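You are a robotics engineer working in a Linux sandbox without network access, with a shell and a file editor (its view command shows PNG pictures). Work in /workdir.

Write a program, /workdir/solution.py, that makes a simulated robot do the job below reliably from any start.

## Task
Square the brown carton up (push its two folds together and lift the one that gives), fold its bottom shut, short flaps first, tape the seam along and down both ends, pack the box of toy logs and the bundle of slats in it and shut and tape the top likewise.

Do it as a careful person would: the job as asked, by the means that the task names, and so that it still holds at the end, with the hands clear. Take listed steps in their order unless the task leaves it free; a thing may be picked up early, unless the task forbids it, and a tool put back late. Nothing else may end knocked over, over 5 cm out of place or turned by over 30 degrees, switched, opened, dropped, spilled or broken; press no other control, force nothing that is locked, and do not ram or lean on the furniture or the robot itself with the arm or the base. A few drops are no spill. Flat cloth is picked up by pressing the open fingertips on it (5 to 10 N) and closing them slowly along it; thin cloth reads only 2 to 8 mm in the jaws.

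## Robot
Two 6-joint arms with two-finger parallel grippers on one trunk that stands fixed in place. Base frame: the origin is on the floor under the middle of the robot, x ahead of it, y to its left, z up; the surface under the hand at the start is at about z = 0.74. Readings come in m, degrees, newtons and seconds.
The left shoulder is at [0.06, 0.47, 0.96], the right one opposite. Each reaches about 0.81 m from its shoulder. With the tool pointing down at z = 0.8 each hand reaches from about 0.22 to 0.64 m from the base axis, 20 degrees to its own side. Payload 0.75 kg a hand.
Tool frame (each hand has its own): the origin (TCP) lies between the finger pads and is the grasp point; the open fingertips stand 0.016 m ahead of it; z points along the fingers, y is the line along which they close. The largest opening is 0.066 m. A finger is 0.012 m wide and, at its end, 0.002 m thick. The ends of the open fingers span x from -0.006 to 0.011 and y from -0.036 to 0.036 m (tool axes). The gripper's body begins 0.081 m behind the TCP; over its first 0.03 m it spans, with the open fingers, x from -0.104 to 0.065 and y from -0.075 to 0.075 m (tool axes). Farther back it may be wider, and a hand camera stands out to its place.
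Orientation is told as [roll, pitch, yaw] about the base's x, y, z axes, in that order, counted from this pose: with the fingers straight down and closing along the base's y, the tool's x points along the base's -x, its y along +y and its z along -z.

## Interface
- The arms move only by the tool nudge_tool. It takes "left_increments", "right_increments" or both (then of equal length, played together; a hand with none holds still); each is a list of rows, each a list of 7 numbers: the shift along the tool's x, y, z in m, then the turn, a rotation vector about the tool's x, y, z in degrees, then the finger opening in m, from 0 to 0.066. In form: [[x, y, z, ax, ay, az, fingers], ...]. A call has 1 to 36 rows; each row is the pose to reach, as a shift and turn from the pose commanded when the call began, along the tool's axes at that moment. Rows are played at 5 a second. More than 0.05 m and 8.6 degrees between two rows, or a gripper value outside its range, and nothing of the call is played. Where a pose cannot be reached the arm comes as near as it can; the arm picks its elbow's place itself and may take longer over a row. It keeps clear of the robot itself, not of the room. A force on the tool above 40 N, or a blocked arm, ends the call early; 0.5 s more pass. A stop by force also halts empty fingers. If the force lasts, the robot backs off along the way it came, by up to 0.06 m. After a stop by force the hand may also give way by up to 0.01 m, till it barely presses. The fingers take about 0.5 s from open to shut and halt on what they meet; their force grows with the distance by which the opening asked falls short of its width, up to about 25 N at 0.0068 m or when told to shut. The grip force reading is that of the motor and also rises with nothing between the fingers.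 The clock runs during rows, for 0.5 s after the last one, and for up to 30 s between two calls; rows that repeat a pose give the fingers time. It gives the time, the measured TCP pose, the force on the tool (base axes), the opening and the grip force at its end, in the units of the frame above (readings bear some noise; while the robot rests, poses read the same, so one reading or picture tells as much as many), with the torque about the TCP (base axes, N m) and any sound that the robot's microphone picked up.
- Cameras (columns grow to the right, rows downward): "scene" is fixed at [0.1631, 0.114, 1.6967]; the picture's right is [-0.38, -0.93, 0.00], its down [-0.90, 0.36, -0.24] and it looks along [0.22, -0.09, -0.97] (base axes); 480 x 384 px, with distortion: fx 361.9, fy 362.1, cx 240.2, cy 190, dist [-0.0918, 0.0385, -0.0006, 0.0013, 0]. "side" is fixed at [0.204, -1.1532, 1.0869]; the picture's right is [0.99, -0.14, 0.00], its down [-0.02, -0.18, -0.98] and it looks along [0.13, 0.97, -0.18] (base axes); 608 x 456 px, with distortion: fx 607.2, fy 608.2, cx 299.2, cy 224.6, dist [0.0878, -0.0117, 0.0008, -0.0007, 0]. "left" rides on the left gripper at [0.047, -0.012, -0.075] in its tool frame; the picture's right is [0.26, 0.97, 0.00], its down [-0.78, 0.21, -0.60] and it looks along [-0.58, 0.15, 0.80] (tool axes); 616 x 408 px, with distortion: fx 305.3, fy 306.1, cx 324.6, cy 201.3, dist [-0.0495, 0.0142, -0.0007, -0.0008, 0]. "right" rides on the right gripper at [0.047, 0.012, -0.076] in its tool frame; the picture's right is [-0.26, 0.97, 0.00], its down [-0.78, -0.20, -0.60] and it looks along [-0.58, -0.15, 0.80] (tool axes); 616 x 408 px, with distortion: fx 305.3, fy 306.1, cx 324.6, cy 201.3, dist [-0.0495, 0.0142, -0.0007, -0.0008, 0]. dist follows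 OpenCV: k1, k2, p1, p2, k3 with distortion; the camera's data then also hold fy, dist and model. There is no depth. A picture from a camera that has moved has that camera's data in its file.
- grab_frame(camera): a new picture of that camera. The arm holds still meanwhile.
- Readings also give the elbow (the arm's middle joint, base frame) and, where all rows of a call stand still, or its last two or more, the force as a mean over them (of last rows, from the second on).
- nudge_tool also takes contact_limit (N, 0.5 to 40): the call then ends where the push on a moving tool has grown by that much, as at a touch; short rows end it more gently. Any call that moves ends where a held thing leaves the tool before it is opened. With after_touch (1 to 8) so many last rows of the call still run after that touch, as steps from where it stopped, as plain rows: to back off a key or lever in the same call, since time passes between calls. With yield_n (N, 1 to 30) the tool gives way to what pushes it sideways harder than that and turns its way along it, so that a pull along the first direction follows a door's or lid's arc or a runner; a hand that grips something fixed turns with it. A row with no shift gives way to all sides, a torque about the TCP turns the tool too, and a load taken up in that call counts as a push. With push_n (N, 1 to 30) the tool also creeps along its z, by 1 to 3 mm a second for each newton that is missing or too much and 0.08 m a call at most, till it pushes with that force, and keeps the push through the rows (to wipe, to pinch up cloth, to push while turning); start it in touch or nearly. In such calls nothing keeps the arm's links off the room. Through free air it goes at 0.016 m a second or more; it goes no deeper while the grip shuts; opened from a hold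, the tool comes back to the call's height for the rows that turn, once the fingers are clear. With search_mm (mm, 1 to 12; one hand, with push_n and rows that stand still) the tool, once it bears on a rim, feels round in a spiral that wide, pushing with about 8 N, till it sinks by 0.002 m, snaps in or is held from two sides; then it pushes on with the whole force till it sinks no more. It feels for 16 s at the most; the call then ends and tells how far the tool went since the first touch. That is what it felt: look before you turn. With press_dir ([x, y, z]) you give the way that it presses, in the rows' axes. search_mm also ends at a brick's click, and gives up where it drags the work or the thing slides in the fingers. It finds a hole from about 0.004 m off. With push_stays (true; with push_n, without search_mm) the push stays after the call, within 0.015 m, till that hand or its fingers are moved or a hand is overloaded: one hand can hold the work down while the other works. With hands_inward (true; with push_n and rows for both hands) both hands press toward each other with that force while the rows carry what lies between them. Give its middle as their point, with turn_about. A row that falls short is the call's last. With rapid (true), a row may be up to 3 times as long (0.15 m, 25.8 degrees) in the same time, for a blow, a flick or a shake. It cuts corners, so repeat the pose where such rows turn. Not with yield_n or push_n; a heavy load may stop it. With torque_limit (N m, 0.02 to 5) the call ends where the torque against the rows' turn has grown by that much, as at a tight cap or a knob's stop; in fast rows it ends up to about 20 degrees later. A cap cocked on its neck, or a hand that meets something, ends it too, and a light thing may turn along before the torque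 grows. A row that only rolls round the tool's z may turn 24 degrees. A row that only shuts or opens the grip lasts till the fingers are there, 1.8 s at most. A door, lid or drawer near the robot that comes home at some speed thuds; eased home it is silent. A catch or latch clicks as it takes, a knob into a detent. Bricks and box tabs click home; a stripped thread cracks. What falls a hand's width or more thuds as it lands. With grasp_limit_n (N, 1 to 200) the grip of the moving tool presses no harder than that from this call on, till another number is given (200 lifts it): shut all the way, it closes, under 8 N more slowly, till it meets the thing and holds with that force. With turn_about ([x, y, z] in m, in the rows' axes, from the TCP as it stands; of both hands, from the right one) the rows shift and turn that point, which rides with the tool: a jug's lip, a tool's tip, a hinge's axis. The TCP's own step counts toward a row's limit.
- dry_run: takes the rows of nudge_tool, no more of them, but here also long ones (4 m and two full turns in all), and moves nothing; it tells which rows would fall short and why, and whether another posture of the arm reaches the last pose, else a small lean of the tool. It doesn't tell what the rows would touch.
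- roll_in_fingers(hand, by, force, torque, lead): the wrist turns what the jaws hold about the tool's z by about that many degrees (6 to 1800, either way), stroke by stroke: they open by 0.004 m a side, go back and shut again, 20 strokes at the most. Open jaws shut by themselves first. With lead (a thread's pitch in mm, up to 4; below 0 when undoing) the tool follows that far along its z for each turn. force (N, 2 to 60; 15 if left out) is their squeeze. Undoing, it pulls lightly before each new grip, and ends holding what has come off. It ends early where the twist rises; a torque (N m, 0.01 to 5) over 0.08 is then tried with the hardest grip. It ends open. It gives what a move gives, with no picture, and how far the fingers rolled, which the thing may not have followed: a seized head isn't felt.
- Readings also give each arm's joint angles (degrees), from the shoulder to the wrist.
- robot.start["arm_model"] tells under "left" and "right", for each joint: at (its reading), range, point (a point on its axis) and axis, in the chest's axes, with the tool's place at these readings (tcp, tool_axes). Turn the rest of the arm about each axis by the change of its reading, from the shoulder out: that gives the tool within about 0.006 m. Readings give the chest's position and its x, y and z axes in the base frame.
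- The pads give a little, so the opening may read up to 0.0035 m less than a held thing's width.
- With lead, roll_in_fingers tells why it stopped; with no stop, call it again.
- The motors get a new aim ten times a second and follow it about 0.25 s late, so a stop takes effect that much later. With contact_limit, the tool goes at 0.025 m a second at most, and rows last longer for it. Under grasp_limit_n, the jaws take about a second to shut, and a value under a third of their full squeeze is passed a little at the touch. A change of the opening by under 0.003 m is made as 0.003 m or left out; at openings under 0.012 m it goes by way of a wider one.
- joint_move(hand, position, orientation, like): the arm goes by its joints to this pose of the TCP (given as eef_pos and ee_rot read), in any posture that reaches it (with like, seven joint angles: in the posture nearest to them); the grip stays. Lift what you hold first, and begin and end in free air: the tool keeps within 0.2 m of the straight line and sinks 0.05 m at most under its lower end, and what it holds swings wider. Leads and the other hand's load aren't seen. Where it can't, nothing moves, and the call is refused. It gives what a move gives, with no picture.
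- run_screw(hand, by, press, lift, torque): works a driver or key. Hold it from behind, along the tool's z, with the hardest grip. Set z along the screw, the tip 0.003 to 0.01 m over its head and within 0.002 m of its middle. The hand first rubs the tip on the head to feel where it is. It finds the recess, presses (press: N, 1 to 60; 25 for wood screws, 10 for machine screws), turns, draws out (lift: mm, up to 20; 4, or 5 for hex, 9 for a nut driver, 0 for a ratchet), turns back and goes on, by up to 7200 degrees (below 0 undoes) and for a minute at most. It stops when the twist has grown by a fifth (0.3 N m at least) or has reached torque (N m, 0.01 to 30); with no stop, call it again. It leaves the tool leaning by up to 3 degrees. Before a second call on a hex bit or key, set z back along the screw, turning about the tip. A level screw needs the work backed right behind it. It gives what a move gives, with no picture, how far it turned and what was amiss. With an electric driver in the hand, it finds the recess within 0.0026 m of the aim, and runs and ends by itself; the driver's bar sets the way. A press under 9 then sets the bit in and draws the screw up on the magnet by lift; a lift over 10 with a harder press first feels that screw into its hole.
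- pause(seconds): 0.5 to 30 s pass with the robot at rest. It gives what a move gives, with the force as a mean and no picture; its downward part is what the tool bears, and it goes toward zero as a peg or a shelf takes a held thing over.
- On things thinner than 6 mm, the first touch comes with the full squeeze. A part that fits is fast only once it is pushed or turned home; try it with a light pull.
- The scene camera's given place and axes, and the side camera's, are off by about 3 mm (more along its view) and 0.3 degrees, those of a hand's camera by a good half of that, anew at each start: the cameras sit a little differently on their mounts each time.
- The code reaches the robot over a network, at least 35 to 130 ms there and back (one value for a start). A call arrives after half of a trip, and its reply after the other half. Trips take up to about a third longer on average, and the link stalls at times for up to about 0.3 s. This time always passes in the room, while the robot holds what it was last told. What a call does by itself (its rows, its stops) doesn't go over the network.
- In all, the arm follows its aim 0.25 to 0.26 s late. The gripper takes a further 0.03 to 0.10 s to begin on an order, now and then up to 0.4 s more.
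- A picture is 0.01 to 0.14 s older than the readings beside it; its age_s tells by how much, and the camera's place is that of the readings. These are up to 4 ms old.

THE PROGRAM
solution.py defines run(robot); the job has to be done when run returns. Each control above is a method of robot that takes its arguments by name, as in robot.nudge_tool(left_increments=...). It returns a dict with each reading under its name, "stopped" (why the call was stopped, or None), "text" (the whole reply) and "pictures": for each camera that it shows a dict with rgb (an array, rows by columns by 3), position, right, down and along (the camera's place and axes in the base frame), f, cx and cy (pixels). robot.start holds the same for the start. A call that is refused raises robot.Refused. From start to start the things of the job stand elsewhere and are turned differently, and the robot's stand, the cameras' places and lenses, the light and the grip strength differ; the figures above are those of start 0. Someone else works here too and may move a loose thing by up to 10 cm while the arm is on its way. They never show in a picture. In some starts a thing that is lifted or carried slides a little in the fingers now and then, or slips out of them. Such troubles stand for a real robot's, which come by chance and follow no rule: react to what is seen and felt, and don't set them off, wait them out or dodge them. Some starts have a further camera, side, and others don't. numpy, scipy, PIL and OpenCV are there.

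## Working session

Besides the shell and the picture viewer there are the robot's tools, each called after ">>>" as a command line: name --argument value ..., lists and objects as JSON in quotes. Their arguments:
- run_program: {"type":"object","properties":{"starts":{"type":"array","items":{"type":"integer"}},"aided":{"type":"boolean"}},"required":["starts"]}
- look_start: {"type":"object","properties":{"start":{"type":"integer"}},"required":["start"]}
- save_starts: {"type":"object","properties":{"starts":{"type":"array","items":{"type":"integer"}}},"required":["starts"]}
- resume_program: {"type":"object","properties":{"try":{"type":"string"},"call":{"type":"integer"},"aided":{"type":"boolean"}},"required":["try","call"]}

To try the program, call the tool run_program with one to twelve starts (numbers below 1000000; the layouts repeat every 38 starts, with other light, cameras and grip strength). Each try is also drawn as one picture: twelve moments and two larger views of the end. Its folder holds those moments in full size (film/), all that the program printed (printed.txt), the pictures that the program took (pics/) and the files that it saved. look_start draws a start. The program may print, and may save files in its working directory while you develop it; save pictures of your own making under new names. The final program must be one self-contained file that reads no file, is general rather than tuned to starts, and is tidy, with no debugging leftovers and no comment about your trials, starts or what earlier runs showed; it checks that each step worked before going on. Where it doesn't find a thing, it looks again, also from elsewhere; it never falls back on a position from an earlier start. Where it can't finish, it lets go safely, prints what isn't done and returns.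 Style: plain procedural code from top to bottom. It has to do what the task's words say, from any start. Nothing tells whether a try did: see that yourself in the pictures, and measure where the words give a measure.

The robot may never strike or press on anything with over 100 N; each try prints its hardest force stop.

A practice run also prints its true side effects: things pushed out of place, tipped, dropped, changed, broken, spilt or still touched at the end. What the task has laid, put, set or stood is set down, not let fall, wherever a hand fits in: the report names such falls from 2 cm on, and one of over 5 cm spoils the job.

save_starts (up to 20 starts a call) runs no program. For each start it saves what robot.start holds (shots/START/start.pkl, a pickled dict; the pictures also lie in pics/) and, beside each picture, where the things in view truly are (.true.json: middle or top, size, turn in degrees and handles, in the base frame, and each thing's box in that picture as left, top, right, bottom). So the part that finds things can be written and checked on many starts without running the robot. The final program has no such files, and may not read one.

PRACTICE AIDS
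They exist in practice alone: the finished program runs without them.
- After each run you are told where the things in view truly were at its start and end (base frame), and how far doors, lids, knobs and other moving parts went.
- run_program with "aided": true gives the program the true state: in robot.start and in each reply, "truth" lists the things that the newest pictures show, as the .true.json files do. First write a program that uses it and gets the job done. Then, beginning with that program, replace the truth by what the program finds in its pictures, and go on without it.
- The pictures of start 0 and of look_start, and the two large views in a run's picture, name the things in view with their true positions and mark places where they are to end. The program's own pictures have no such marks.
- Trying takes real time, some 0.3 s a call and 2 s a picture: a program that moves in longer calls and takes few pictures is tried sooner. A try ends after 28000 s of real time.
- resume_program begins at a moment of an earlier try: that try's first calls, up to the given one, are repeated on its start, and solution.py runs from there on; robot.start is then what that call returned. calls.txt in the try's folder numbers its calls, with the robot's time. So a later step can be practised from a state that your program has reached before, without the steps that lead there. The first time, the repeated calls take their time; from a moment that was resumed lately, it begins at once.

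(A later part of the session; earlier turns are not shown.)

```bash
cd /workdir && sed -n 1,420p src/job.py
```

```text
TIP_FRONT, TIP_END, TIP_BACK = (np.array([x, 0, 0.016]) for x in (-0.003, 0.0045, 0.008))
ROLLER = np.array([0.2325, -0.0345, 0])
GUN_WIDTH = 0.022
GUN_MIDDLE = np.array([0.094, 0.018, 0])
GUN_GRIP = (np.array([0.036, 0, -0.011]), aim(0, 55, 180))
GUN_HANGING = (GUN_GRIP[0], turn(Y, -13.5) @ GUN_GRIP[1])
GUN_UPRIGHT = np.array([[0, 0, 1.0], [0, 1, 0], [-1, 0, 0]])
GUN_ALOFT = (0, -8, 85, 0, 70)
FOOT_SLIDE = ([20, 75], [0, 45])
TAPING_PLACES = ((np.array([0.362, -0.138, TABLE]), 134), (np.array([0.395, -0.145, TABLE]), 134))
PACKING_PLACES = ((np.array([0.367, -0.09, TABLE]), 116), (np.array([0.4, -0.08, TABLE]), 114))


def spot(box, along, across=0, height=0):
    """A point given in mm to the left of, behind and above the reference point of a carton (point, heading)."""
    return box[0] + (level(box[1]) * along + level(box[1] - 90) * across + UP * height) / 1000


def inward(h, box):
    return box[1] + 90 - 90 * SIDE[h]


def from_end(h, box, along, across, height, opening=66, dip=45, part=TIP_BACK):
    """A hand that comes from its own end of the carton, its fingertips that many mm from the middle."""
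    return at(spot(box, -SIDE[h] * along, across, height), aim(inward(h, box), dip), part, opening / 1000)


def raised(box, z):
    return np.array([box[0][0], box[0][1], z]), box[1]


def partway(a, b, t):
    return a[0] + (b[0] - a[0]) * t, a[1] + (b[1] - a[1]) * t


def apart(a, b, distance, angle):
    return np.linalg.norm((a[0] - b[0])[:2]) > distance or abs(wrap(a[1] - b[1], 180)) > angle


def get_ready(path):
    """Takes both hands to the start of their paths and makes sure that the carton is still where it was."""
    for h in HANDS:
        jump(h, *path(h))
    box = S["carton"]
    *point, heading = locate([look(camera) for camera in CAMERAS], box.parts, box[1] + np.arange(-30, 31, 10), (*box[0][:2], box[1]))
    if apart((np.array([*point, TABLE]), heading), box, 0.014, 7):
        raise Unfinished("the carton has been moved")


def folding_pose(h, flat, wall, squeeze=0, press=0, gap=0):
    """Where a hand has its fold when the short walls have risen to the given angle.

    The left hand backs its fold near the table. The right fingertips sit in the notch of theirs and press along the
    wall, which keeps the carton's foot from sliding."""
    cos, sin, _ = level(wall)
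    slide = np.interp(wall, *FOOT_SLIDE)
    if h == "left":
        dip = np.interp(wall, [10, 60, 90], [72, 64, 42])
        along, height = 103 + 4 * sin - slide, 12 * level(dip)[0] - 1 + np.interp(wall, [60, 90], [0, 26])
    else:
        dip = np.interp(wall, [20, 90, 138], [66, 70, 80])
        along, height = 103 + 140 * cos + 3 * sin + slide, 140 * sin + np.interp(wall, [12, 45], [4, 2])
    inwards = SIDE[h] * level(flat[1])
    return (*from_end(h, flat, along + gap, 0, height, 55, dip, TIP_FRONT),
            squeeze * inwards + (h == "right") * press * (cos * inwards - sin * UP))


def squaring_path(h, flat, start=2):
    walls = [wall for wall in (20, 60, 90, 138)[:4 - (h == "left")] if wall > start]
    path = [folding_pose(h, flat, start, gap=12), *(folding_pose(h, flat, wall) for wall in walls)]
    return [shifted(path[0], UP * 0.1), *path]


def can_square(flat, spare):
    """Whether both arms get through squaring up and standing up a carton that lies there."""
    standing = standing_paths((spot(flat, -52), flat[1] + 2))
    return all(clearance(hand_points(squaring_path(h, flat))) > 0.002 * spare
               and reaches(h, squaring_path(h, flat), 1 + spare) and reaches(h, standing[h], 1 + spare) for h in HANDS)


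def dragging_pose(h, flat, height, newtons=0):
    return pressing(at(spot(flat, -70 - SIDE[h] * 100, 0, height), aim(SIDE[h] * 70, 60), TIP_END, 0.0), newtons)


def better_place(flat):
    """The nearest free place where the flat carton can be worked on."""
    shifts = (0, -0.02, 0.02, -0.04, 0.04, -0.07, 0.07, -0.11, 0.11)
    options = [(np.hypot(dx, dy) + 0.001 * abs(by), (spot(flat, -70) + [dx, dy, 0] + 0.07 * level(flat[1] + by), flat[1] + by))
               for dx in shifts for dy in shifts for by in np.array([0, 0.5, 1]) * (92 - flat[1])]
    for _, goal in sorted(options, key=lambda option: option[0]):
        outline = np.array([spot(goal, along, across, 5) for along in range(-245, 106, 25) for across in range(-115, 116, 23)])
        if goal[0][0] > S["work"][0][0] and clearance(outline) > 0 and can_square(goal, 4):
            return goal
    raise Unfinished("there is no room to square the carton up")


def drag_flat(flat, goal):
    pose = dragging_pose
    get_ready(lambda h: [pose(h, flat, 120), pose(h, flat, 12), pose(h, goal, 12)])
    both(lambda h: pose(h, flat, 30), step=0.02)
    both(lambda h: pose(h, flat, 12, 6), step=0.006)
    both(lambda h: [pose(h, partway(flat, goal, t), 12, 6) for t in (0.25, 0.5, 0.75, 1)], step=0.008)
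    both(lambda h: pose(h, goal, 120), step=0.02)


def open_tube(tube):
    """Pushes the two folds together, lifts the right one and bends the creases over until they stay square."""
    def fold(*states):
        both(lambda h: [shifted(folding_pose(h, flat, *state), UP * rise[h]) for state in states], step=0.005)
        return np.linalg.norm(where("left", TIP_FRONT) - where("right", TIP_FRONT))
    start = 2 if tube.wall < 12 else tube.wall
    flat, rise = (spot(tube, np.interp(start, *FOOT_SLIDE)), tube[1]), dict(left=0, right=0)
    get_ready(lambda h: squaring_path(h, flat, start))
    both(lambda h: shifted(folding_pose(h, flat, start, gap=12), UP * 0.02))
    if start < 12:
        # Only a push level with the creases opens them, so the fingertips first feel where the table is.
        both(lambda h: from_end(h, flat, 115 + 140 * (h == "right"), 0, -1, 55, 69, TIP_FRONT), step=0.006)
        rise = {h: np.clip(where(h, TIP_BACK)[2] - TABLE, -0.004, 0.006) for h in HANDS}
        for change in (0, 0.002, -0.004):
            rise["right"] += change
            span = fold((2, 0, 0, 12), (2, 0, 0, 6), (2,), (2, 12))
            if any(fold((20, squeeze)) < span - 0.0028 for squeeze in (16, 22)):
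                break
            fold((2, 10), (2, 0, 0, 12))
        else:
            raise Unfinished("the folds of the carton don't give")
    else:
        fold((start, 0, 0, 12), (start,), (start, 12 if start < 20 else 4))
    fold(*(state for state in ((20, 15), (30, 10), (45, 5, 4), (60, 3, 8), (75, 2, 12), (90, 2, 12)) if state[0] > start))
    move(left=from_end("left", flat, 145, 0, 170, 66, 45), step=0.02)
    move(right=[folding_pose("right", flat, wall, 0, 12) for wall in (100, 110, 120, 130, 138)], step=0.005)
    move(right=[shifted(folding_pose("right", flat, wall, gap=gap), UP * 0.004)
                for wall, gap in ((138, 0), (125, 4), (110, 8), (90, 12), (75, 15))], step=0.008)
    move(right=shifted(folding_pose("right", flat, 75, gap=30), UP * 0.06), step=0.02)


def clamp_pose(h, box, spin, dip, gap):
    """The shut left hand is a pivot on its end wall; the open right hand is spun about the carton's long axis."""
    if h == "left":
        axes = aim(min(box[1] - 180, -80), np.interp(box[0][2] - TABLE, [0.06, 0.11], [38, 30]), 45)
        return at(spot(box, 112 + gap), axes, TIP_END, 0.0)
    axes = turn(level(box[1]), spin) @ aim(inward(h, box), dip)
    return at(spot(box, -109 - gap - 5.5 * abs(np.sin(np.radians(dip)))), axes, TIP_END, OPEN)


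def carrying_paths(start, goal, spins, dips, lift, swerve=0, squeeze=12):
    """For each hand: down beside the carton, onto its end wall, up, round and down to the goal, and away."""
    paths = {}
    for h in HANDS:
        before, after = clamp_pose(h, start, spins[0], dips[0], 25), clamp_pose(h, goal, spins[1], dips[1], 25)
        paths[h] = [shifted(before, UP * 0.14), before, clamp_pose(h, start, spins[0], dips[0], -squeeze)]
        for t in np.linspace(0, 1, 13):
            point, heading = partway(start, goal, t)
            box = raised((point, heading + swerve * np.sin(np.pi * t)), lift)
            paths[h].append(clamp_pose(h, box, np.interp(t, [0, 1], spins), np.interp(t, [0, 1], dips), -squeeze))
        paths[h] += [clamp_pose(h, goal, spins[1], dips[1], -squeeze), after,
                     shifted(clamp_pose(h, goal, spins[1], dips[1], 25), UP * 0.2)]
    return paths


def carry(paths):
    """Clamps the carton between its end walls, takes it along the paths and sets it down."""
    get_ready(paths.get)
    both(lambda h: paths[h][1], step=0.02)
    both(lambda h: paths[h][2], step=0.005)
    both(lambda h: paths[h][3:-3], step=0.012, swing=5)
    both(lambda h: paths[h][-3:-1], step=0.006)
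    both(lambda h: paths[h][-1], step=0.025)


def standing_paths(tube):
    point, heading = S["work"]
    goal = (spot((point + X * 0.006, heading), 0, 15, 114), heading - 6)
    return carrying_paths(raised(tube, TABLE + 0.089), goal, (30, 120), (32, -38), TABLE + 0.18, -5)


def square_up():
    """Opens the flat carton into a square tube and stands that on end, bottom up."""
    if find_carton(survey(), INVERTED):
        return True
    tube = seek_carton()
    for name in PARTS:
        note_thing(name, seek(name, find_thing, name))
    if tube.wall > 70:
        carry(standing_paths((spot(tube, -75 / np.tan(np.radians(tube.wall))), tube[1])))
    elif tube.wall > 12 or can_square(tube, 0):
        open_tube(tube)
    else:
        drag_flat(tube, better_place(tube))


def turn_over():
    """Turns the carton onto its taped bottom."""
    if S["turned"]:
        return bool(seek_carton(UPRIGHT))
    box = seek_carton(INVERTED)
    if apart(box, S["work"], 0.03, 10):
        return slide(box, S["work"], INVERTED)
    start, goal = raised(box, TABLE + 0.111), raised(S["packing"], TABLE + 0.054)
    carry(carrying_paths(start, goal, (182, -2), (-40, 40), TABLE + 0.195, -6))
    S["turned"] = True


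def slide(box, goal, top):
    height = TABLE + (0.112 if top == INVERTED else 0.06)
    carry(carrying_paths(raised(box, height), raised(goal, height), (0, 0), (42, 42), height, squeeze=4))


def astride(h, lid, finger, along, across, height, roll, opening, newtons=0, dip=45):
    """A hand astride the long flap on its left, placed by its inner (-1) or outer (1) fingertip."""
    part = np.array([0.008 if finger < 0 else 0.002, finger * opening / 2000, 0.016])
    point = spot(lid, -SIDE[h] * along, -SIDE[h] * across, height)
    return pressing(at(point, aim(inward(h, lid), dip, roll), part, opening / 1000), newtons)


def folding_path(h, lid):
    return [from_end(h, lid, 140, 0, 105, 56, 56), from_end(h, lid, 135, 0, 50, 56), astride(h, lid, -1, 135, 34, 50, 0, 66),
            astride(h, lid, -1, 89, 32, -10, 90, 66), astride(h, lid, 1, 62, 34, 2, 90, 66, 14, 74),
            astride(h, lid, 1, 160, 32, 100, 90, 66, 0, 60)]


def fold_short_flaps(lid, depth):
    """Pushes each short flap in with two fingertips, which also keeps the carton square."""
    def path(*rows):
        return lambda h: [pressing(from_end(h, lid, along, 0, z, 56), newtons) for along, z, newtons in rows]
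    get_ready(lambda h: folding_path(h, lid))
    both(path((135, 50, 0)), step=0.02)
    both(path((107, 50, 0), (87, 42, 0), (77, 24, 1), (77, 5, 4), (82, -depth, 7)), step=0.006)
    both(path((82, 10, 0), (100, 35, 0), (135, 50, 0)), step=0.012)


def fold_long_flaps(lid):
    """One finger of each hand keeps a short flap down while the other rolls a long flap over it."""
    def path(finger, *rows):
        return lambda h: [astride(h, lid, finger, *row) for row in rows]
    both(path(-1, (135, 34, 50, 0, 66), (100, 34, 40, 0, 66), (86, 32, 24, 15, 66)), step=0.015)
    both(path(-1, (86, 32, 5, 25, 66, 2), (89, 32, -10, 30, 66, 10), (89, 32, -10, 40, 66, 20)), step=0.006)
    both(path(-1, (89, 32, -8, 55, 66, 22), (89, 32, -7, 65, 66, 22), (89, 32, -6, 75, 62, 22), (89, 32, -6, 90, 52, 22)),
         step=0.003, swing=3)
    for h in HANDS[::-1]:
        move(**{h: path(1, (54, 33, 29, 90, 54, 9, 56), (57, 34, 28, 90, 60, 6, 65), (62, 35, 24, 90, 66, 6, 72))(h)},
             step=0.004, swing=3)
        move(**{h: astride(h, lid, 1, 62, 34, 2, 90, 66, 14, 74)}, step=0.005)
    move(left=[astride("left", lid, 1, 62, 36, 45, 90, 66, 0, 74), astride("left", lid, 1, 70, 36, 75, 90, 66, 0, 65),
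               from_end("left", lid, 70, 12, 75, dip=50), from_end("left", lid, 60, 12, 50, dip=50)], step=0.015)
    move(left=[from_end("left", lid, 58, 10, 25, dip=50), pressing(from_end("left", lid, 58, 3, 2, dip=50), 14)], step=0.006)
    move(right=[astride("right", lid, 1, 62, 34, 30, 90, 66, 0, 74), astride("right", lid, 1, 160, 32, 100, 90, 66, 0, 60)], step=0.015)


def hold_flaps(lid):
    """Presses long flaps that have sprung up down again, with a finger of the left hand on each."""
    path = [from_end("left", lid, along, 0, z, dip=50) for along, z in ((90, 130), (60, 60), (58, 25), (58, 2))]
    get_ready({"left": path, "right": [LOOKOUTS[0]["right"]]}.get)
    move(left=path[1], step=0.015)
    move(left=[path[2], pressing(path[3], 14)], step=0.006)


def gun_pose(lid, along, height, lean, steer=0, yaw=0, across=0):
    """The tool pose for the gun's roller at that place over the seam, its handle leaning ahead by lean degrees."""
    grip, axes = S["gun"]
    gun = turn(UP, lid[1] + 90 + yaw) @ turn(Y, -steer) @ turn(X, lean) @ GUN_UPRIGHT
    return spot(lid, along, across, height) + gun @ (grip - ROLLER), gun @ axes


def handle_pose(gun, grip):
    return gun[0] + turn(UP, gun[1]) @ grip[0], turn(UP, gun[1]) @ grip[1]


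def gun_path(gun, grip):
    """Down to the gun's handle; the hand comes in turned, since the wrist can't follow the arm's own plane here."""
    for twist in (0, -4, 4, -8, 8, -12, 12):
        for lead in (-20, 20):
            hold = handle_pose((gun[0], gun[1] + twist), grip)
            path = [shifted(handle_pose((gun[0], gun[1] + twist + lead), grip), UP * 0.18), shifted(hold, UP * 0.04), hold]
            if reaches("right", path, 4):
                return path
    raise Unfinished("the right hand can't reach the tape gun's place")


def roll_aloft(*poses):
    """Gets to the first pose by way of a posture in which the wrist is free to roll with the gun in hand."""
    q = posture("right", poses)
    if q is None:
        raise Unfinished("the right hand can't take the tape gun along its way")
    if abs(q[5] - S["goal"]["right"][5]) > 90:
        glide("right", np.array([*GUN_ALOFT, S["goal"]["right"][5]]))
        glide("right", np.array([*GUN_ALOFT, q[5]]))
    jump("right", *poses)


def holds(h, width):
    return abs(S["width"][h] - width) < 0.005


def take_gun():
    """Picks the tape gun up by its handle; after a miss or a slip it looks again."""
    gun = S["gun_place"]
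    for _ in range(5):
        path = gun_path(gun, GUN_GRIP)
        move(right=(None, None, OPEN))
        roll_aloft(*path)
        gun, expected = find_thing([look("right"), look("scene")], GUN), gun
        if gun is None:
            break
        if apart(gun, expected, 0.02, 10):
            continue
        S["gun_home"], path = S["gun_home"] or gun, gun_path(gun, GUN_GRIP)
        roll_aloft(*path)
        try:
            move(right=path[1:], step=0.014)
            move(right=[(*path[2], 0.0)] * 4)
            if holds("right", GUN_WIDTH):
                S["gun"], S["load"]["right"] = GUN_HANGING, GUN_GRIP[1].T @ (GUN_MIDDLE - GUN_GRIP[0])
                move(right=[path[1], path[0], shifted(path[0], UP * 0.1)], step=0.014)
        except Unfinished as trouble:
            print(f"Trouble with the tape gun: {trouble}")
        if holds("right", GUN_WIDTH):
            return
        S["load"]["right"] = None
        move(right=[(None, None, OPEN)] * 3 + [shifted(S["cmd"]["right"], UP * 0.04), path[0]], step=0.014)
        swing_to("right", S["goal"]["right"])
    raise Unfinished("the tape gun can't be picked up")


def note_grip():
    """Sees from outside how the gun sits in the fingers."""
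    def grip(along, aside, deep, pivot, pry):
        return GUN_HANGING[0] + [along, aside, deep], turn(Y, pivot) @ turn(UP, -pry) @ GUN_HANGING[1]

    def build(*values):
        point, axes = grip(*values)
        axes = S["at"]["right"][1] @ axes.T
        return placed([*GUN_PARTS, ("card", drum(*ROLLER[:2] * 1000, 13, (-24, 24)))], S["at"]["right"][0] - axes @ point, axes)
    if not holds("right", GUN_WIDTH):
        raise Unfinished("the tape gun is no longer held")
    S["gun"] = grip(*fit([look("scene"), look("left")], build, [(0, 0, 0, pivot, 0) for pivot in (0, -8, 8)],
                         [0.005, 0.002, 0.003, 3, 2], [0.008, 0.002, 0.003, 5, 1]))


def lay_gun_down():
    """Puts the gun back where it lay; held level, it hangs with its handle against the palm."""
    path = gun_path(S["gun_home"], (S["gun"][0], GUN_HANGING[1]))
    roll_aloft(shifted(path[0], UP * 0.1), *path)
    move(right=path[:2], step=0.016)
    move(right=shifted(path[2], UP * 0.002), step=0.005)
    S["load"]["right"], S["gun"] = None, GUN_HANGING
    move(right=[(*path[2], OPEN)] * 3 + path[1::-1], step=0.016)
    roll_aloft(LOOKOUTS[0]["right"])


def side_hold(lid, height):
    return at(spot(lid, 35, 56, height), aim(lid[1] + 132, 50), TIP_BACK, 0.0)


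def at_end(lid, end, along, height):
    """The row for the roller at the right (-1) or left (1) end wall, the gun as level as the table or the robot's deck allows."""
    z = lid[0][2] + height / 1000 - TABLE
    if end < 0:
        return -along, height, -np.interp(z, [0.054, 0.085], [56, 64]), 0, 0
    return along, height, np.interp(z, [0.054, 0.09], [71, 79]), 14, 10


def taping_path(lid):
    rows = [(-175, 60, -25), at_end(lid, -1, 145, -38), at_end(lid, -1, 104, -5), (-100, 22, -10), (100, 0, -10),
            at_end(lid, 1, 130, -8), at_end(lid, 1, 104, -38)]
    return [gun_pose(lid, *row) for row in rows]


def roll_tape(lid, *rows, step=0.005):
    """Takes the gun through rows as for gun_pose; tells in mm how far along and how high its roller has got."""
    S["heard"] = ""
    move(right=[gun_pose(lid, *row) for row in rows], step=step, swing=3)
    if S["width"]["right"] < GUN_WIDTH - 0.005:
        raise Unfinished("the tape gun is no longer held")
    point = where("right", S["gun"][1].T @ (ROLLER - S["gun"][0])) - lid[0]
    return 1000 * point @ level(lid[1]), 1000 * point[2]


def tape_end(lid, end, heights):
    """Presses the tape onto an end wall at these heights, each time till it takes or the handle pries the fingers apart."""
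    wall = 126
    for height in heights:
        roll_tape(lid, at_end(lid, end, wall + 2, height))
        width = S["width"]["right"]
        for along in np.arange(wall - 5, 92, -2.5):
            wall = end * roll_tape(lid, at_end(lid, end, along, height))[0]
            if "rip" in S["heard"] or wall - along > 11.5 or S["width"]["right"] > width + 0.0005:
                break
        roll_tape(lid, at_end(lid, end, wall + 2, height))
    return wall


def tape_seam(lid):
    """Lays tape up the right end, along the seam and down the left end, and cuts it there."""
    roll_aloft(*taping_path(lid))
    note_grip()
    roll_tape(lid, (-160, 10, -40), at_end(lid, -1, 145, -38), step=0.015)
    wall = tape_end(lid, -1, (-37, -21, -2))
    roll_tape(lid, (-wall - 2, 20, -55), (-112, 24, -30))
    for along in (-101, -94, -87, -80):
        if roll_tape(lid, (along - 8, 24, -10), (along, 20, -10), (along, -1, -10, 0, 0, -3))[1] > 6:
            break
    else:
        raise Unfinished("the roller finds no hold on the flaps")
    for along in (-70, -5):
        if roll_tape(lid, (along, -2, -10, 0, 0, -5))[0] < along - 12:
            raise Unfinished("the roller has got stuck")
    move(left=[from_end("left", lid, 60, 0, 30), from_end("left", lid, 80, 30, 40, 0), side_hold(lid, 40)], step=0.012, swing=5)
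    move(left=side_hold(lid, -20), step=0.006)
    roll_tape(lid, (97, -2, -10, 0, 0, -6))
    roll_tape(lid, (108, 16, -5), (126, 12, 5), (130, 0, 30), at_end(lid, 1, 130, -8))
    wall = tape_end(lid, 1, (-5, -21, -35))
    roll_tape(lid, (wall, -38, 45), (wall - 8, -41, 28))
    roll_tape(lid, (135, -38, 22), (140, 50, 15), step=0.01)
    move(right=[gun_pose(lid, 60, 80, 0), gun_pose(lid, -170, 90, -20)], step=0.025)
    note_grip()
    move(left=[side_hold(lid, 40), from_end("left", lid, 170, 0, 120, 66, 50)], step=0.02)
```

```bash
cd /workdir && sed -n 420,640p src/job.py
```

```text
def is_taped(lid, depth):
    """Whether tape runs along the whole seam and that many mm down both ends, as seen from close by."""
    views = list(survey())
    for h in HANDS:
        poses = (from_end(h, lid, along, 0, 10, 66, dip) for along, dip in ((215, 62), (200, 72), (185, 80), (175, 62), (165, 45)))
        path = next((path for path in ([shifted(pose, UP * 0.08), pose] for pose in poses) if reaches(h, path, 2)), None)
        if path is None:
            return False
        jump(h, *path)
        move(**{h: path[1]})
        views.append(look(h))
        move(**{h: path[0]})
        if tape_contrast(views[-1], lid, [(-110 * SIDE[h], -down) for down in range(8, depth, 6)]).min() < 0.2:
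            return False
    seam = [(along, 2) for along in range(-99, 100, 9)]
    return np.sum(np.abs([tape_contrast(view, lid, seam) for view in views]).max(axis=0) < 0.15) < 2


def close_side(top):
    """Folds the upper flaps shut, the short ones first, and tapes their seam."""
    box = seek_carton(top)
    lid = raised(box, TABLE + top / 1000)
    if box.flaps.min() > 70 and is_taped(lid, 33 if S["strips"].count(top) < 3 else 15):
        return True
    if apart(box, S["work"], 0.018, 8) or not all(reaches("right", path, 3) for path in (taping_path(lid), folding_path("right", lid))):
        return slide(box, S["work"], top)
    note_thing(GUN, find_thing(survey(), GUN) or S["gun_place"])
    if box.flaps[:2].min() < 30:
        fold_short_flaps(lid, 12 if top == INVERTED else 3)
        fold_long_flaps(lid)
    else:
        hold_flaps(lid)
    jump("right", LOOKOUTS[0]["right"])
    box = find_carton([look("scene"), look("right")], top)
    if box is None or box.flaps[:2].min() < 70:
        raise Unfinished("the long flaps aren't down")
    take_gun()
    tape_seam(raised(box, lid[0][2] + 0.002))
    S["strips"].append(top)
    lay_gun_down()


def splay_flaps():
    """Bends the two long flaps outwards, so that a hand fits between them."""
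    def pose(h, angle, radius=56, newtons=0):
        sin, cos = np.sin(np.radians(angle)), np.cos(np.radians(angle))
        return (*from_end(h, lid, 0, -SIDE[h] * (72 + radius * sin - 5 * cos), radius * cos + 4 * sin, 0, 56, TIP_END),
                -SIDE[h] * newtons * level(lid[1] - 90))
    box = seek_carton(UPRIGHT)
    if box.flaps[:2].max() < -8:
        return True
    if apart(box, S["packing"], 0.03, 12):
        return slide(box, S["packing"], UPRIGHT)
    lid = raised(box, TABLE + UPRIGHT / 1000)
    get_ready(lambda h: [from_end(h, lid, 150, -SIDE[h] * 50, 150, 0, 56), pose(h, -20, 110), pose(h, 45)])
    both(lambda h: [from_end(h, lid, 0, -SIDE[h] * 50, z, 0, 56, TIP_END) for z in (110, 54)], step=0.015)
    both(lambda h: [pose(h, 0), *(pose(h, angle, 56, 4) for angle in (15, 30, 47))], step=0.005)
    both(lambda h: [pose(h, angle) for angle in (25, -5)], step=0.01)
    both(lambda h: [from_end(h, lid, along, -SIDE[h] * 60, z, 0, 56, TIP_END) for along, z in ((0, 110), (190, 160))], step=0.02)


def picking_path(name, thing, way_in):
    """The left hand's poses above one of the goods, in front of it and on it, or None where it can't get there."""
    options = []
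    for heading in (thing[1], thing[1] + 180):
        hold = at(raised(thing, TABLE + SIZES[name][2] - 0.014)[0] + level(heading) * 0.004, aim(heading, 59), TIP_END)
        above = shifted(hold, UP * 0.18 - 0.05 * unit(hold[0] - shoulder("left")))
        path = [above, shifted(hold, -0.11 * hold[1][:, 2]), hold, shifted(hold, UP * 0.05), above]
        room = clearance(hand_points(path), name)
        if room > 0 and reaches("left", path + way_in):
            options.append((gap(hold, way_in[-1])[1] - 4000 * min(room, 0.02), path))
    return min(options, key=lambda option: option[0])[1] if options else None


def drag_goods(name, thing, way_in):
    """Draws one of the goods over the table with a fingertip, to where the left hand can take it."""
    def pose(point, height, newtons=0):
        return pressing(at(point + UP * height, aim(heading_of(point - shoulder("left")) - 18, 47), TIP_END, 0.0), newtons)

    def merit(goal):
        outline = np.array([spot(goal, along * SIZES[name][0], 0, -10) for along in range(-500, 501, 100)])
        free = clearance(outline, name) > SIZES[name][1] / 2 + 0.005
        return 2 * free + (picking_path(name, goal, way_in) is not None) - np.linalg.norm(goal[0] - top[0])
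    top = raised(thing, TABLE + SIZES[name][2])
    goals = [(np.array([x, y, top[0][2]]), thing[1]) for x in (0.36, 0.41, 0.46, 0.51) for y in (0.13, 0.17)]
    way = max((goal for goal in goals if apart(goal, top, 0.03, 90)), key=merit)[0] - top[0]
    start = top[0] - 0.007 * unit(way)
    end = start + unit(way) * min(np.linalg.norm(way), 0.12)
    above = pose(start - 0.05 * unit(start - shoulder("left")), 0.16)
    jump("left", above, pose(start, 0), pose(end, 0))
    move(left=pose(start, 0.02), step=0.02)
    move(left=[pose(start, 0, 5), pose(end, 0, 5)], step=0.006)
    move(left=pose(end, 0.2), step=0.02)


def pack(name, floor):
    """Takes one of the goods from the table and sets it down in the carton, on what lies there that many mm high."""
    box = seek_carton(UPRIGHT)
    if seen_inside(survey(), box, name):
        S["packed"].append(name)
        S["things"].pop(name)
        return True
    if apart(box, S["packing"], 0.03, 12):
        return slide(box, S["packing"], UPRIGHT)
    rest = floor + SIZES[name][2] * 1000 - 14
    way_in = [from_end("left", box, along, 0, z, 0, 59, TIP_END) for along, z in
              ((110, 215), (30, 205), (-24, 140), (-24, rest + 25), (-24, rest))]
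    S["things"]["carton"] = (spot(box, 0, 0, 82), turn(UP, box[1]), np.array([0.22, 0.15, 0.164]))
    S["things"]["flaps"] = (spot(box, 0, 0, 145), turn(UP, box[1]), np.array([0.21, 0.185, 0.035]))
    goods = {key: note_thing(key, seek(key, find_thing, key)) for key in SIZES if key not in S["packed"]}
    path = picking_path(name, goods[name], way_in)
    if path is None:
        return drag_goods(name, goods[name], way_in)
    jump("left", (*path[0], OPEN), *path, *way_in)
    move(left=path[1])
    seen = find_thing([look("left"), look("scene")], name)
    if seen is None or apart(seen, goods[name], 0.015, 8):
        raise Unfinished(f"the {name} has been moved")
    path = picking_path(name, seen, way_in) or path
    move(left=between(path[1], path[2], 0.6), step=0.02)
    move(left=path[2], step=0.008)
    move(left=[(*path[2], 0.0)] * 4)
    width = S["width"]["left"]
    S["way_back"] = path[::-1][:3]
    if width < SIZES[name][2] - 0.005:
        raise Unfinished(f"the fingers have missed the {name}")
    move(left=[*path[3:], *way_in[:2]], step=0.02, swing=6)
    if not holds("left", width):
        raise Unfinished(f"the {name} has slipped")
    move(left=way_in[2:4], step=0.012, swing=3)
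    move(left=shifted(way_in[-1], -UP * 0.003), step=0.006)
    S["way_back"], loose = None, min(width + 0.017, OPEN)
    move(left=[(*way_in[-1][:2], loose)] * 3 + [(*pose[:2], loose) for pose in way_in[-2::-1]], step=0.016, swing=4)


def get_bearings():
    """Calibrates arms and cameras and chooses the places for taping and packing, as near as the table's edge allows."""
    calibrate()
    note_casts(survey())
    far = ramp(table_front(survey()), 0.265, 0.3)
    S.update(work=partway(*TAPING_PLACES, far), packing=partway(*PACKING_PLACES, far), gun=GUN_HANGING, gun_home=None, turned=False, strips=[])
    return True


def lift_clear(h):
    """Draws a hand back and up, as far as the arm allows."""
    p, axes = S["cmd"][h]
    back = (p - 0.015 * axes[:, 2] * [1, 1, 0] + 0.015 * UP, axes)
    for height, pull in ((1.06, 0), (1.06, 0.05), (1.0, 0.05), (1.0, 0.1), (0.95, 0.1)):
        up = shifted(back, UP * max(height - back[0][2], 0) + pull * unit((shoulder(h) - p) * [1, 1, 0]))
        if follow(h, S["goal"][h], [S["cmd"][h], back, up]) is not None:
            return move(**{h: [back, up]}, step=0.015)


def let_go():
    """After a trouble: puts back what the hands hold and takes them clear of the work."""
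    for h in HANDS[::-1]:
        lift_clear(h)
    if S["load"]["right"] is not None and S["width"]["right"] > 0.01:
        lay_gun_down()
    if S["way_back"] and S["width"]["left"] > 0.01:
        jump("left", *S["way_back"])
        move(left=[*S["way_back"], *[(None, None, OPEN)] * 3, *S["way_back"][::-1]], step=0.012)
    S["load"]["right"] = S["way_back"] = None


def achieve(step, *args):
    """Repeats a step, which looks first and then acts, until it finds that there is nothing left to do."""
    for _ in range(8):
        try:
            if step(*args):
                return True
        except (Unfinished, S["robot"].Refused) as trouble:
            print(f"Trouble: {trouble}")
            for _ in range(3):
                try:
                    let_go()
                    break
                except (Unfinished, S["robot"].Refused) as trouble:
                    print(f"Trouble while letting go: {trouble}")
    return False


STEPS = (("calibrating", get_bearings),
         ("squaring the carton up", square_up),
         ("shutting and taping its bottom", close_side, INVERTED),
         ("turning it over", turn_over),
         ("spreading its top flaps", splay_flaps),
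         ("packing the toy logs", pack, LOGS, 8),
         ("packing the slats", pack, SLATS, 50),
         ("shutting and taping its top", close_side, UPRIGHT))


def run(robot):
    begin(robot)
    for k, (_, step, *args) in enumerate(STEPS):
        if not achieve(step, *args):
            print("Not done:", ", ".join(words for words, *_ in STEPS[k:]))
            return
    print("The carton is packed, shut and taped.")
```

```bash
cd /workdir && cat src/see.py src/find.py
```

```text
LEAFLET_GUESS = np.array([0.68, -0.08, 0.87])
LEAFLET_AXES = np.array([-Y, unit([0.6, 0, 1]), unit([-1, 0, 0.6])]).T
LEAFLET_VIEWS = ((-25, -25, 148, 76, 83, -26), (50, -30, 150, -100, 30, 15), (39, 7, 150, -18, -52, 71),
                 (46, 11, 61, -8, 82, 15))
LOOKOUTS = ({"left": (np.array([0.36, 0.27, 1.18]), aim(-85, 87), OPEN), "right": (np.array([0.46, -0.39, 1.15]), aim(105, 82), OPEN)},
            {"left": (np.array([0.42, 0.40, 1.12]), aim(-75, 84), OPEN), "right": (np.array([0.38, -0.55, 1.12]), aim(85, 88), OPEN)},
            {"left": (np.array([0.3, 0.14, 1.15]), aim(-25, 85), OPEN), "right": (np.array([0.28, -0.28, 1.18]), aim(10, 88), OPEN)})
ERROR_SPREAD = np.array(([1, 0.25, 0.3, 3, 1, 1.7] + [0.0017] * 3 + [0.17] * 3) * 2
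                        + [0.003, 0.003, 0.005] + [0.3] * 3 + [0.1, 0.3, 0.3])


def arm_corners(h):
    """Points round the hand and round the forearm."""
    limbs = links(h, S["joints"][h] + S["offset"][h])[1]
    ends = shoulder(h) + np.cumsum([UPPER_ARM * limbs[0], FOREARM * limbs[1]], axis=0)
    return hand_points([S["at"][h]]), (ends[:, None] + 0.06 * np.vstack([np.eye(3), -np.eye(3)])).reshape(-1, 3)


def look(camera):
    """A new picture, freed of distortion, with the readings that its camera's place depends on."""
    picture = S["robot"].grab_frame(camera=camera)["pictures"][camera]
    lens = np.array([[picture["f"], 0, picture["cx"]], [0, picture["fy"], picture["cy"]], [0, 0, 1]])
    view = dict(camera=camera, lens=lens, rgb=cv2.undistort(picture["rgb"], lens, np.array(picture["dist"], float)),
                told=(np.array(picture["position"]), np.array([picture[k] for k in ("right", "down", "along")]).T),
                arm=(S["read"].get(camera), S["joints"].get(camera)),
                robot=[corners for h in HANDS if h != camera for corners in arm_corners(h)])
    view["place"] = camera_place(view, S["offset"].get(camera), S["mount"][camera])
    return view


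def camera_place(view, offset, mount):
    position, axes = view["told"]
    if view["camera"] in HANDS:
        read, joints = view["arm"]
        tool = true_pose(view["camera"], read, joints, offset)
        error = tool[1] @ read[1].T
        position, axes = tool[0] + error @ (position - read[0]), error @ axes
    return position + axes @ mount[:3], axes @ Rot.from_rotvec(mount[3:], degrees=True).as_matrix()


def project(view, points):
    d = (points - view["place"][0]) @ view["place"][1]
    return d[..., :2] / np.maximum(d[..., 2:], 0.005) * np.diag(view["lens"])[:2] + view["lens"][:2, 2]


def rectify(view, image, points):
    """What a picture shows at a grid of points."""
    return cv2.remap(image, project(view, points).astype(np.float32), None, cv2.INTER_LINEAR)


def leaflet_features(view):
    """Features of the print, found in a frontal view: their rays in the camera's axes, and their descriptors."""
    def on_leaflet(cells):
        return LEAFLET_GUESS + (cells - [400, 300]) * [0.001, -0.001] @ LEAFLET_AXES[:, :2].T
    grey = cv2.cvtColor(view["rgb"], cv2.COLOR_RGB2GRAY)
    frontal = rectify(view, grey, on_leaflet(np.dstack(np.meshgrid(np.arange(800), np.arange(600)))))
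    keys, descriptors = cv2.SIFT_create(contrastThreshold=0.03).detectAndCompute(frontal, None)
    cells = np.array([key.pt for key in keys]).reshape(-1, 2)
    rays = (on_leaflet(cells) - view["place"][0]) @ view["place"][1]
    return cells, rays / rays[:, 2:], descriptors


def shared_features(a, b):
    """The rays of the features that two views have in common, or None."""
    if min(len(a[0]), len(b[0])) < 20:
        return None
    pairs = np.array([(m.queryIdx, m.trainIdx) for m, n in cv2.BFMatcher().knnMatch(a[2], b[2], k=2)
                      if m.distance < 0.75 * n.distance])
    if len(pairs) < 20:
        return None
    good = cv2.findHomography(a[0][pairs[:, 0]], b[0][pairs[:, 1]], cv2.RANSAC, 2.0)[1].ravel() > 0
    return (a[1][pairs[good, 0]], b[1][pairs[good, 1]]) if good.sum() >= 20 else None


def fit_errors(views):
    """Finds the joints' offsets and the cameras' mounting errors that make all views of the leaflet agree."""
    features = [leaflet_features(view) for view in views]
    shared = {(i, j): shared_features(features[i], features[j]) for i in range(len(views)) for j in range(i)}
    shared = {pair: rays for pair, rays in shared.items() if rays}
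    if not shared:
        return False

    def unpack(x):
        e = x * ERROR_SPREAD
        normal = unit(LEAFLET_AXES @ [e[31], e[32], 1])
        return (dict(left=e[:6], right=e[12:18]), dict(left=e[6:12], right=e[18:24], scene=e[24:30]),
                (normal, normal @ LEAFLET_GUESS + e[30]))

    def misfits(x):
        offset, mount, (normal, distance) = unpack(x)
        places = [camera_place(view, offset.get(view["camera"]), mount[view["camera"]]) for view in views]
        out = []
        for pair, rays in shared.items():
            spots, blur = [], 0
            for k, ray in zip(pair, rays):
                ray = ray @ places[k][1].T
                depth = ((distance - normal @ places[k][0]) / (ray @ normal))[:, None]
                spots.append(places[k][0] + depth * ray)
                blur = blur + (depth / views[k]["lens"][0, 0]) ** 2
            out.append(((spots[0] - spots[1]) @ LEAFLET_AXES[:, :2] / np.sqrt(blur)).ravel())
        return np.concatenate(out)

    x = np.zeros(len(ERROR_SPREAD))
    for tolerance in (100, 30, 10, 3, 1, 0.5, 0.5, 0.5):
        misfit = misfits(x)
        slopes = np.array([misfits(x + step) - misfit for step in np.eye(len(x)) * 1e-4]).T / 1e-4
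        weighted = slopes.T / (1 + (misfit / tolerance) ** 2) / (4 * tolerance) ** 2
        x -= np.linalg.solve(weighted @ slopes + np.eye(len(x)), weighted @ misfit + x)
    offset, S["mount"], (normal, distance) = unpack(x)
    S["_cal"] = (np.median(np.abs(misfit)), {k: len(r[0]) for k, r in shared.items()}, x)
    for h in HANDS:
        set_offsets(h, offset[h])
    spots = []
    for (k, _), (rays, _) in shared.items():
        position, axes = camera_place(views[k], offset.get(views[k]["camera"]), S["mount"][views[k]["camera"]])
        rays = rays @ axes.T
        spots += list(position + rays * ((distance - normal @ position) / (rays @ normal))[:, None])
    across = unit(np.cross(UP, normal))
    axes = np.array([across, np.cross(normal, across), normal]).T
    middle = axes @ np.percentile(spots @ axes, [0.5, 99.5], axis=0).mean(axis=0)
    S["things"]["leaflet"] = (middle - 0.05 * normal, axes, np.array([0.44, 0.33, 0.1]))
    used = [views[k]["camera"] for k in set(np.ravel(list(shared)))]
    return min(map(used.count, HANDS)) >= 3 and np.median(np.abs(misfit)) < 0.6


def calibrate():
    """Looks at the leaflet from several postures to learn how far the readings are off."""
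    views = []
    for h in HANDS:
        move(**{h: (np.array([0.36, -0.42 * SIDE[h], 1.12]), aim(0, 80))}, step=0.04, swing=8)
    for nod in (0, 6):
        views.append(look("scene"))
        for h in HANDS:
            for q in LEAFLET_VIEWS:
                if swing_to(h, np.add(q, [0, 0, 0, 0, nod, 0.0])):
                    views.append(look(h))
            jump(h, LOOKOUTS[0][h])
        if fit_errors(views):
            return
    raise Unfinished("the cameras don't show the leaflet well enough to calibrate the arms")


def survey(lookout=LOOKOUTS[0]):
    """Pictures from all cameras, with the hands clear of the work."""
    for h in HANDS:
        if gap(S["cmd"][h], lookout[h])[0] > 0.002:
            jump(h, lookout[h])
        if gap(S["cmd"][h], S["at"][h])[0] > 0.007:
            swing_to(h, S["goal"][h])
    S["views"] = S["views"] or [look(camera) for camera in CAMERAS]
    return S["views"]


TABLE = 0.74
TABLE_CELLS = np.dstack([*np.meshgrid(np.linspace(0.15, 0.8, 131), np.linspace(-0.62, 0.38, 201), indexing="ij"),
                         np.full((131, 201), TABLE)])
MATERIALS = ("card", "red", "green")
LOGS, SLATS, GUN = "box of toy logs", "bundle of slats", "tape gun"
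SIZES = {LOGS: (0.125, 0.052, 0.042), SLATS: (0.15, 0.032, 0.03)}
INVERTED, UPRIGHT = 162, 92
FLAP_ANGLES = ((0, 0, 0), (-16, -16, 0), (0, 0, 55), (50, 50, 87), (90, 90, 90))
Carton = namedtuple("Carton", "point heading wall flaps parts")


def ramp(x, low, high):
    return np.clip((x - low) / (high - low), 0, 1)


def tints(rgb):
    """How warm, how green and how bright each pixel is."""
    smooth = cv2.GaussianBlur(rgb.astype(np.float32), (0, 0), 0.6)
    r, g, b = np.moveaxis(np.log(smooth + 4), -1, 0)
    return r - b, g - (r + b) / 2, smooth.max(axis=-1)


def note_casts(views):
    """Learns from the blue table how each camera tinges its pictures."""
    for view in views:
        warm, green, bright = (rectify(view, image, TABLE_CELLS[34:80, 20:160]) for image in tints(view["rgb"]))
        plain = (bright > 0.35 * np.percentile(bright, 95)) & (np.abs(green) < 0.12)
        plain &= warm < np.percentile(warm[plain], 20) + 0.1
        S["cast"][view["camera"]] = np.median(warm[plain]), np.median(green[plain])


def materials(view):
    """How much each pixel looks like the table and like each of the materials, from 0 to 1."""
    if "materials" not in view:
        warm, green, bright = tints(view["rgb"])
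        warm, green = warm - S["cast"][view["camera"]][0], green - S["cast"][view["camera"]][1]
        view["materials"] = dict(table=ramp(warm, 0.28, 0.1) * ramp(np.abs(green), 0.16, 0.08) * ramp(bright, 25, 45),
                                 card=ramp(warm, 0.4, 0.62) * ramp(green, -0.1, -0.02) * ramp(bright, 18, 30),
                                 red=ramp(warm, 0.35, 0.6) * ramp(green, -0.06, -0.16) * ramp(bright, 14, 24),
                                 green=ramp(warm, 0.6, 0.4) * ramp(green, 0.12, 0.24) * ramp(bright, 14, 24))
        for corners in view["robot"]:
            cv2.fillConvexPoly(view["materials"]["table"], cv2.convexHull(project(view, corners).astype(np.int32)), 0)
    return view["materials"]


def evidence(view, material):
    """How much each pixel speaks for (up to 1) or against (down to -1) a part of that material covering it."""
    shares = materials(view)
    others = sum(shares[name] for name in MATERIALS if name != material)
    return 1.15 * shares[material] - 0.85 * shares["table"] - 0.35 * np.minimum(others, 1) - 0.15


def block(xs, ys, zs):
    return np.array([(x, y, z) for x in xs for y in ys for z in zs]) / 1000


def drum(x, y, radius, zs):
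    return np.array([(x, y, z) + radius * level(angle) for angle in range(0, 360, 18) for z in zs]) / 1000


def placed(parts, point, axes):
    return [(material, point + corners @ axes.T) for material, corners in parts]


def on_table(parts, x, y, heading):
    return placed(parts, np.array([x, y, TABLE]), turn(UP, heading))


# A thing is a list of convex parts (material, corners), given in its own axes.
GUN_PARTS = [("red", block((-61, 66), (-12, 10), (-17, 17))), ("card", drum(132, 24, 55, (-24, 24))),
             ("red", drum(132, 24, 37, (23, 25))),
             ("card", np.array([(x, y, z) for x, y in ((180, 51), (240, -29)) for z in (-24, 24)]) / 1000)]
PARTS = {LOGS: [("green", block((-62.5, 62.5), (-26, 26), (0, 42)))],
         SLATS: [(material, block(xs, (-16, 16), (0, 30)))
                 for material, xs in (("red", (-75, -25)), ("card", (-25, 25)), ("red", (25, 75)))],
         GUN: placed(GUN_PARTS, UP * 0.029, np.eye(3))}


def tube_parts(wall):
    """The carton on its side, its short walls risen to that angle."""
    cos, sin, _ = level(wall)
    half, lean, height = 105 + 3 * sin, 140 * cos, 8 + 138 * sin
    ring = [(half, 2), (half - lean, height), (-half - lean, height), (-half, 2)]
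    return [("card", np.array([(x, y, z) for x, z in (ring[k - 1], ring[k]) for y in (-115.5, 115.5)]) / 1000)
            for k in range(4)]


def carton_parts(top, wall, front, back, ends):
    """The carton on end, its walls that high, its upper flaps turned in by these angles."""
    short = 73 * level(wall)
    ring = [108 * X + short, -108 * X + short, -108 * X - short, 108 * X - short]
    parts = [np.array(ring) + 4 * UP] if top == UPRIGHT else []
    for a, b, angle in zip(ring, ring[1:] + ring[:1], (front, ends, back, ends)):
        flap = 71 * (level(angle)[0] * UP + level(angle)[1] * unit(np.cross(UP, b - a)))
        parts += [np.array([a, b, a + top * UP, b + top * UP]), np.array([a, b, a + flap, b + flap]) + top * UP]
    return [("card", corners / 1000) for corners in parts]


def silhouette(view, parts):
    """The materials that the parts would show, numbered from 1, in a window of the picture; and that window."""
    pixels = [project(view, corners) for _, corners in parts]
    size = np.array(view["rgb"].shape[1::-1])
    low = np.clip(np.concatenate(pixels).min(axis=0) - 12, 0, size - 1).astype(int)
    high = np.clip(np.concatenate(pixels).max(axis=0) + 12, low + 1, size).astype(int)
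    picture = np.zeros((high - low)[::-1], np.uint8)
    for k in np.argsort([-np.linalg.norm(corners.mean(axis=0) - view["place"][0]) for _, corners in parts]):
        hull = cv2.convexHull(((pixels[k] - low) * 16).astype(np.int32))
        cv2.fillConvexPoly(picture, hull, 1 + MATERIALS.index(parts[k][0]), shift=4)
    return picture, np.s_[low[1]:high[1], low[0]:high[0]]


def search(views, parts, headings):
    """The few places on the table (x, y, heading) where all of the parts get most votes."""
    rng, planes, probes, best = np.random.default_rng(0), {}, [], []
    for material, corners in parts:
        points = rng.dirichlet(np.full(len(corners), 2 / len(corners)), 60 // len(parts)) @ corners
        probes.append([(point[:2], (material, round(point[2] / 0.02) * 0.02)) for point in points])
    for material, z in {key for part in probes for _, key in part}:
        planes[material, z] = sum(rectify(view, evidence(view, material), TABLE_CELLS + UP * z) for view in views)
    for heading in headings:
        to_cells = turn(UP, heading)[:2, :2] / 0.005
        votes = [np.mean([np.roll(planes[key], -np.round(to_cells @ xy).astype(int), (0, 1)) for xy, key in part], axis=0)
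                 for part in probes]
        votes = np.mean(votes, axis=0) + np.min(votes, axis=0)
        best.append((votes.max(), *TABLE_CELLS.reshape(-1, 3)[votes.argmax(), :2], heading))
    return [row[1:] for row in sorted(best, reverse=True)[:5]]


def fit(views, build, starts, steps, spread):
    """The values for which the parts that build makes of them match the pictures best, sought from the best starts."""
    used = {material for material, _ in build(*starts[0])}
    maps = [{material: evidence(view, material) for material in used} for view in views]

    def cost(x, start):
        parts, total = build(*(start + x * steps)), 0
        for view, votes in zip(views, maps):
            picture, window = silhouette(view, parts)
            total += sum(votes[material][window][picture == 1 + MATERIALS.index(material)].sum() for material in used)
        return 20 * np.sum((x * steps / spread) ** 2) - total
    results, steps = [], np.array(steps, float)
    for start in sorted(np.array(starts, float), key=lambda start: cost(0, start))[:3]:
        x = np.zeros(len(start))
        for size in (1, -0.4):
            simplex = x + np.vstack([0 * x, size * np.eye(len(x))])
            x = minimize(cost, x, (start,), "Nelder-Mead", options=dict(initial_simplex=simplex, xatol=0.04, fatol=20)).x
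        results.append((cost(x, start), start + x * steps))
    return min(results, key=lambda result: result[0])[1]


def borne_out(views, parts):
    """Whether one camera at least shows the parts in their colours, with no bare table on them and no more of them beside."""
    rows = []
    for view in views:
        picture, window = silhouette(view, parts)
        shares = {name: share[window] for name, share in materials(view).items()}
        own = sum(shares[material] * (picture == 1 + k) for k, material in enumerate(MATERIALS))
        rim = (cv2.dilate(picture, np.ones((15, 15))) > 0) & (cv2.dilate(picture, np.ones((7, 7))) == 0)
        rows.append([(picture > 0).sum(), own.sum(), shares["table"][picture > 0].sum(),
                     rim.sum(), shares[parts[0][0]][rim].sum()])
    area, own, bare, rim, beside = np.transpose(rows)
    S["_agree"] = np.array(rows)
    return np.any(own > 0.62 * area + 20) and bare.sum() < 0.1 * area.sum() and beside.sum() < 0.2 * rim.sum()


def locate(views, parts, headings, *guesses):
    """Where on the table (x, y, heading) a thing of known shape is most likely to be."""
    starts = [*guesses, *search(views, parts, headings)]
    return fit(views, lambda *place: on_table(parts, *place), starts, [0.008, 0.008, 5], np.inf)


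def find_thing(views, name):
    """The middle of one of the goods or of the gun's handle and its heading, or None."""
    x, y, heading = locate(views, PARTS[name], range(-90, 270 if name == GUN else 90, 10))
    if borne_out(views, on_table(PARTS[name], x, y, heading)):
        return np.array([x, y, TABLE + (0.029 if name == GUN else SIZES[name][2] / 2)]), heading


def find_carton(views, top=None):
    """The carton as it lies on its side or, given the height of its walls, as it stands; or None."""
    def parts(*form):
        return carton_parts(top, *form) if top else tube_parts(*form)

    def build(x, y, heading, *form):
        return on_table(parts(*form), x, y, heading)
    forms = [(88, *angles) for angles in FLAP_ANGLES] if top else [(2,), (30,), (60,), (85,)]
    steps, spread = ([0.01, 0.01, 5, 6, 8, 8, 8], [1, 1, 360, 6, 4, 4, 4]) if top else ([0.01, 0.01, 5, 8], [1, 1, 360, 20])
    headings = range(40, 220 if top else 141, 10)
    values = fit(views, build, [(*place, *form) for form in forms for place in search(views, parts(*form), headings)], steps, spread)
    if top:
        values = fit(views, build, [(*values[:3], *form) for form in forms], steps, spread)
    if borne_out(views, build(*values)):
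        return Carton(np.array([*values[:2], TABLE]), values[2], values[3], values[4:], parts(*values[3:]))


def seek(what, find, *args):
    """Looks for a thing from the usual posture and, if need be, from others."""
    for lookout in LOOKOUTS:
        found = find(survey(lookout), *args)
        if found is not None:
            return found
    raise Unfinished(f"the {what} isn't to be seen as it should be")


def seek_carton(top=None):
    S["carton"] = seek("carton", find_carton, top)
    return S["carton"]


def note_thing(name, found):
    """Keeps the place of a thing and boxes round it, for the hands to stay clear of."""
    point, axes = found[0], turn(UP, found[1])
    if name == GUN:
        S["gun_place"] = found
        S["things"]["gun handle"] = (point + axes @ [0.094, -0.01, -0.005], axes, np.array([0.307, 0.07, 0.048]))
        S["things"]["tape roll"] = (point + axes @ [0.128, 0.025, 0], axes, np.array([0.09, 0.106, 0.058]))
    else:
        S["things"][name] = (point, axes, np.array(SIZES[name]))
    return found


def table_front(views):
    """Where the table begins, ahead of the robot."""
    blue = np.median([rectify(view, materials(view)["table"], TABLE_CELLS[:50, 20:160]) for view in views], axis=0).mean(axis=1)
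    rise = np.convolve(np.pad(blue, 4, "edge"), np.repeat([1, 0, -1], [4, 1, 4]), "valid")
    return TABLE_CELLS[rise.argmax(), 0, 0]


def seen_inside(views, box, name):
    """Whether the colour of one of the goods shows through the mouth of the carton."""
    material, areas = PARTS[name][0][0], []
    mouth = on_table([(material, block((-92, 92), (-58, 58), (UPRIGHT + 60,)))], *box[0][:2], box[1])
    for view in views:
        picture, window = silhouette(view, mouth)
        pixel = np.linalg.norm(view["place"][0] - box[0] - UP * 0.05) / view["lens"][0, 0]
        areas.append(materials(view)[material][window][picture > 0].sum() * pixel ** 2)
    S["_agree"] = np.array(areas)
    return max(areas) > 0.025 ** 2


def tape_contrast(view, lid, places):
    """How much warmer the line of the seam looks than the card beside it, at these (along, height) places."""
    points = np.array([[spot(lid, along, across, height) for across in (-44, -38, -32, -14, -7, 0, 7, 14, 32, 38, 44)]
                       for along, height in places])
    near, middle, far = (np.median(part, axis=1) for part in np.split(rectify(view, tints(view["rgb"])[0], points), [3, 8], axis=1))
    return np.median([middle - near, middle - far, 0 * middle], axis=0)
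```

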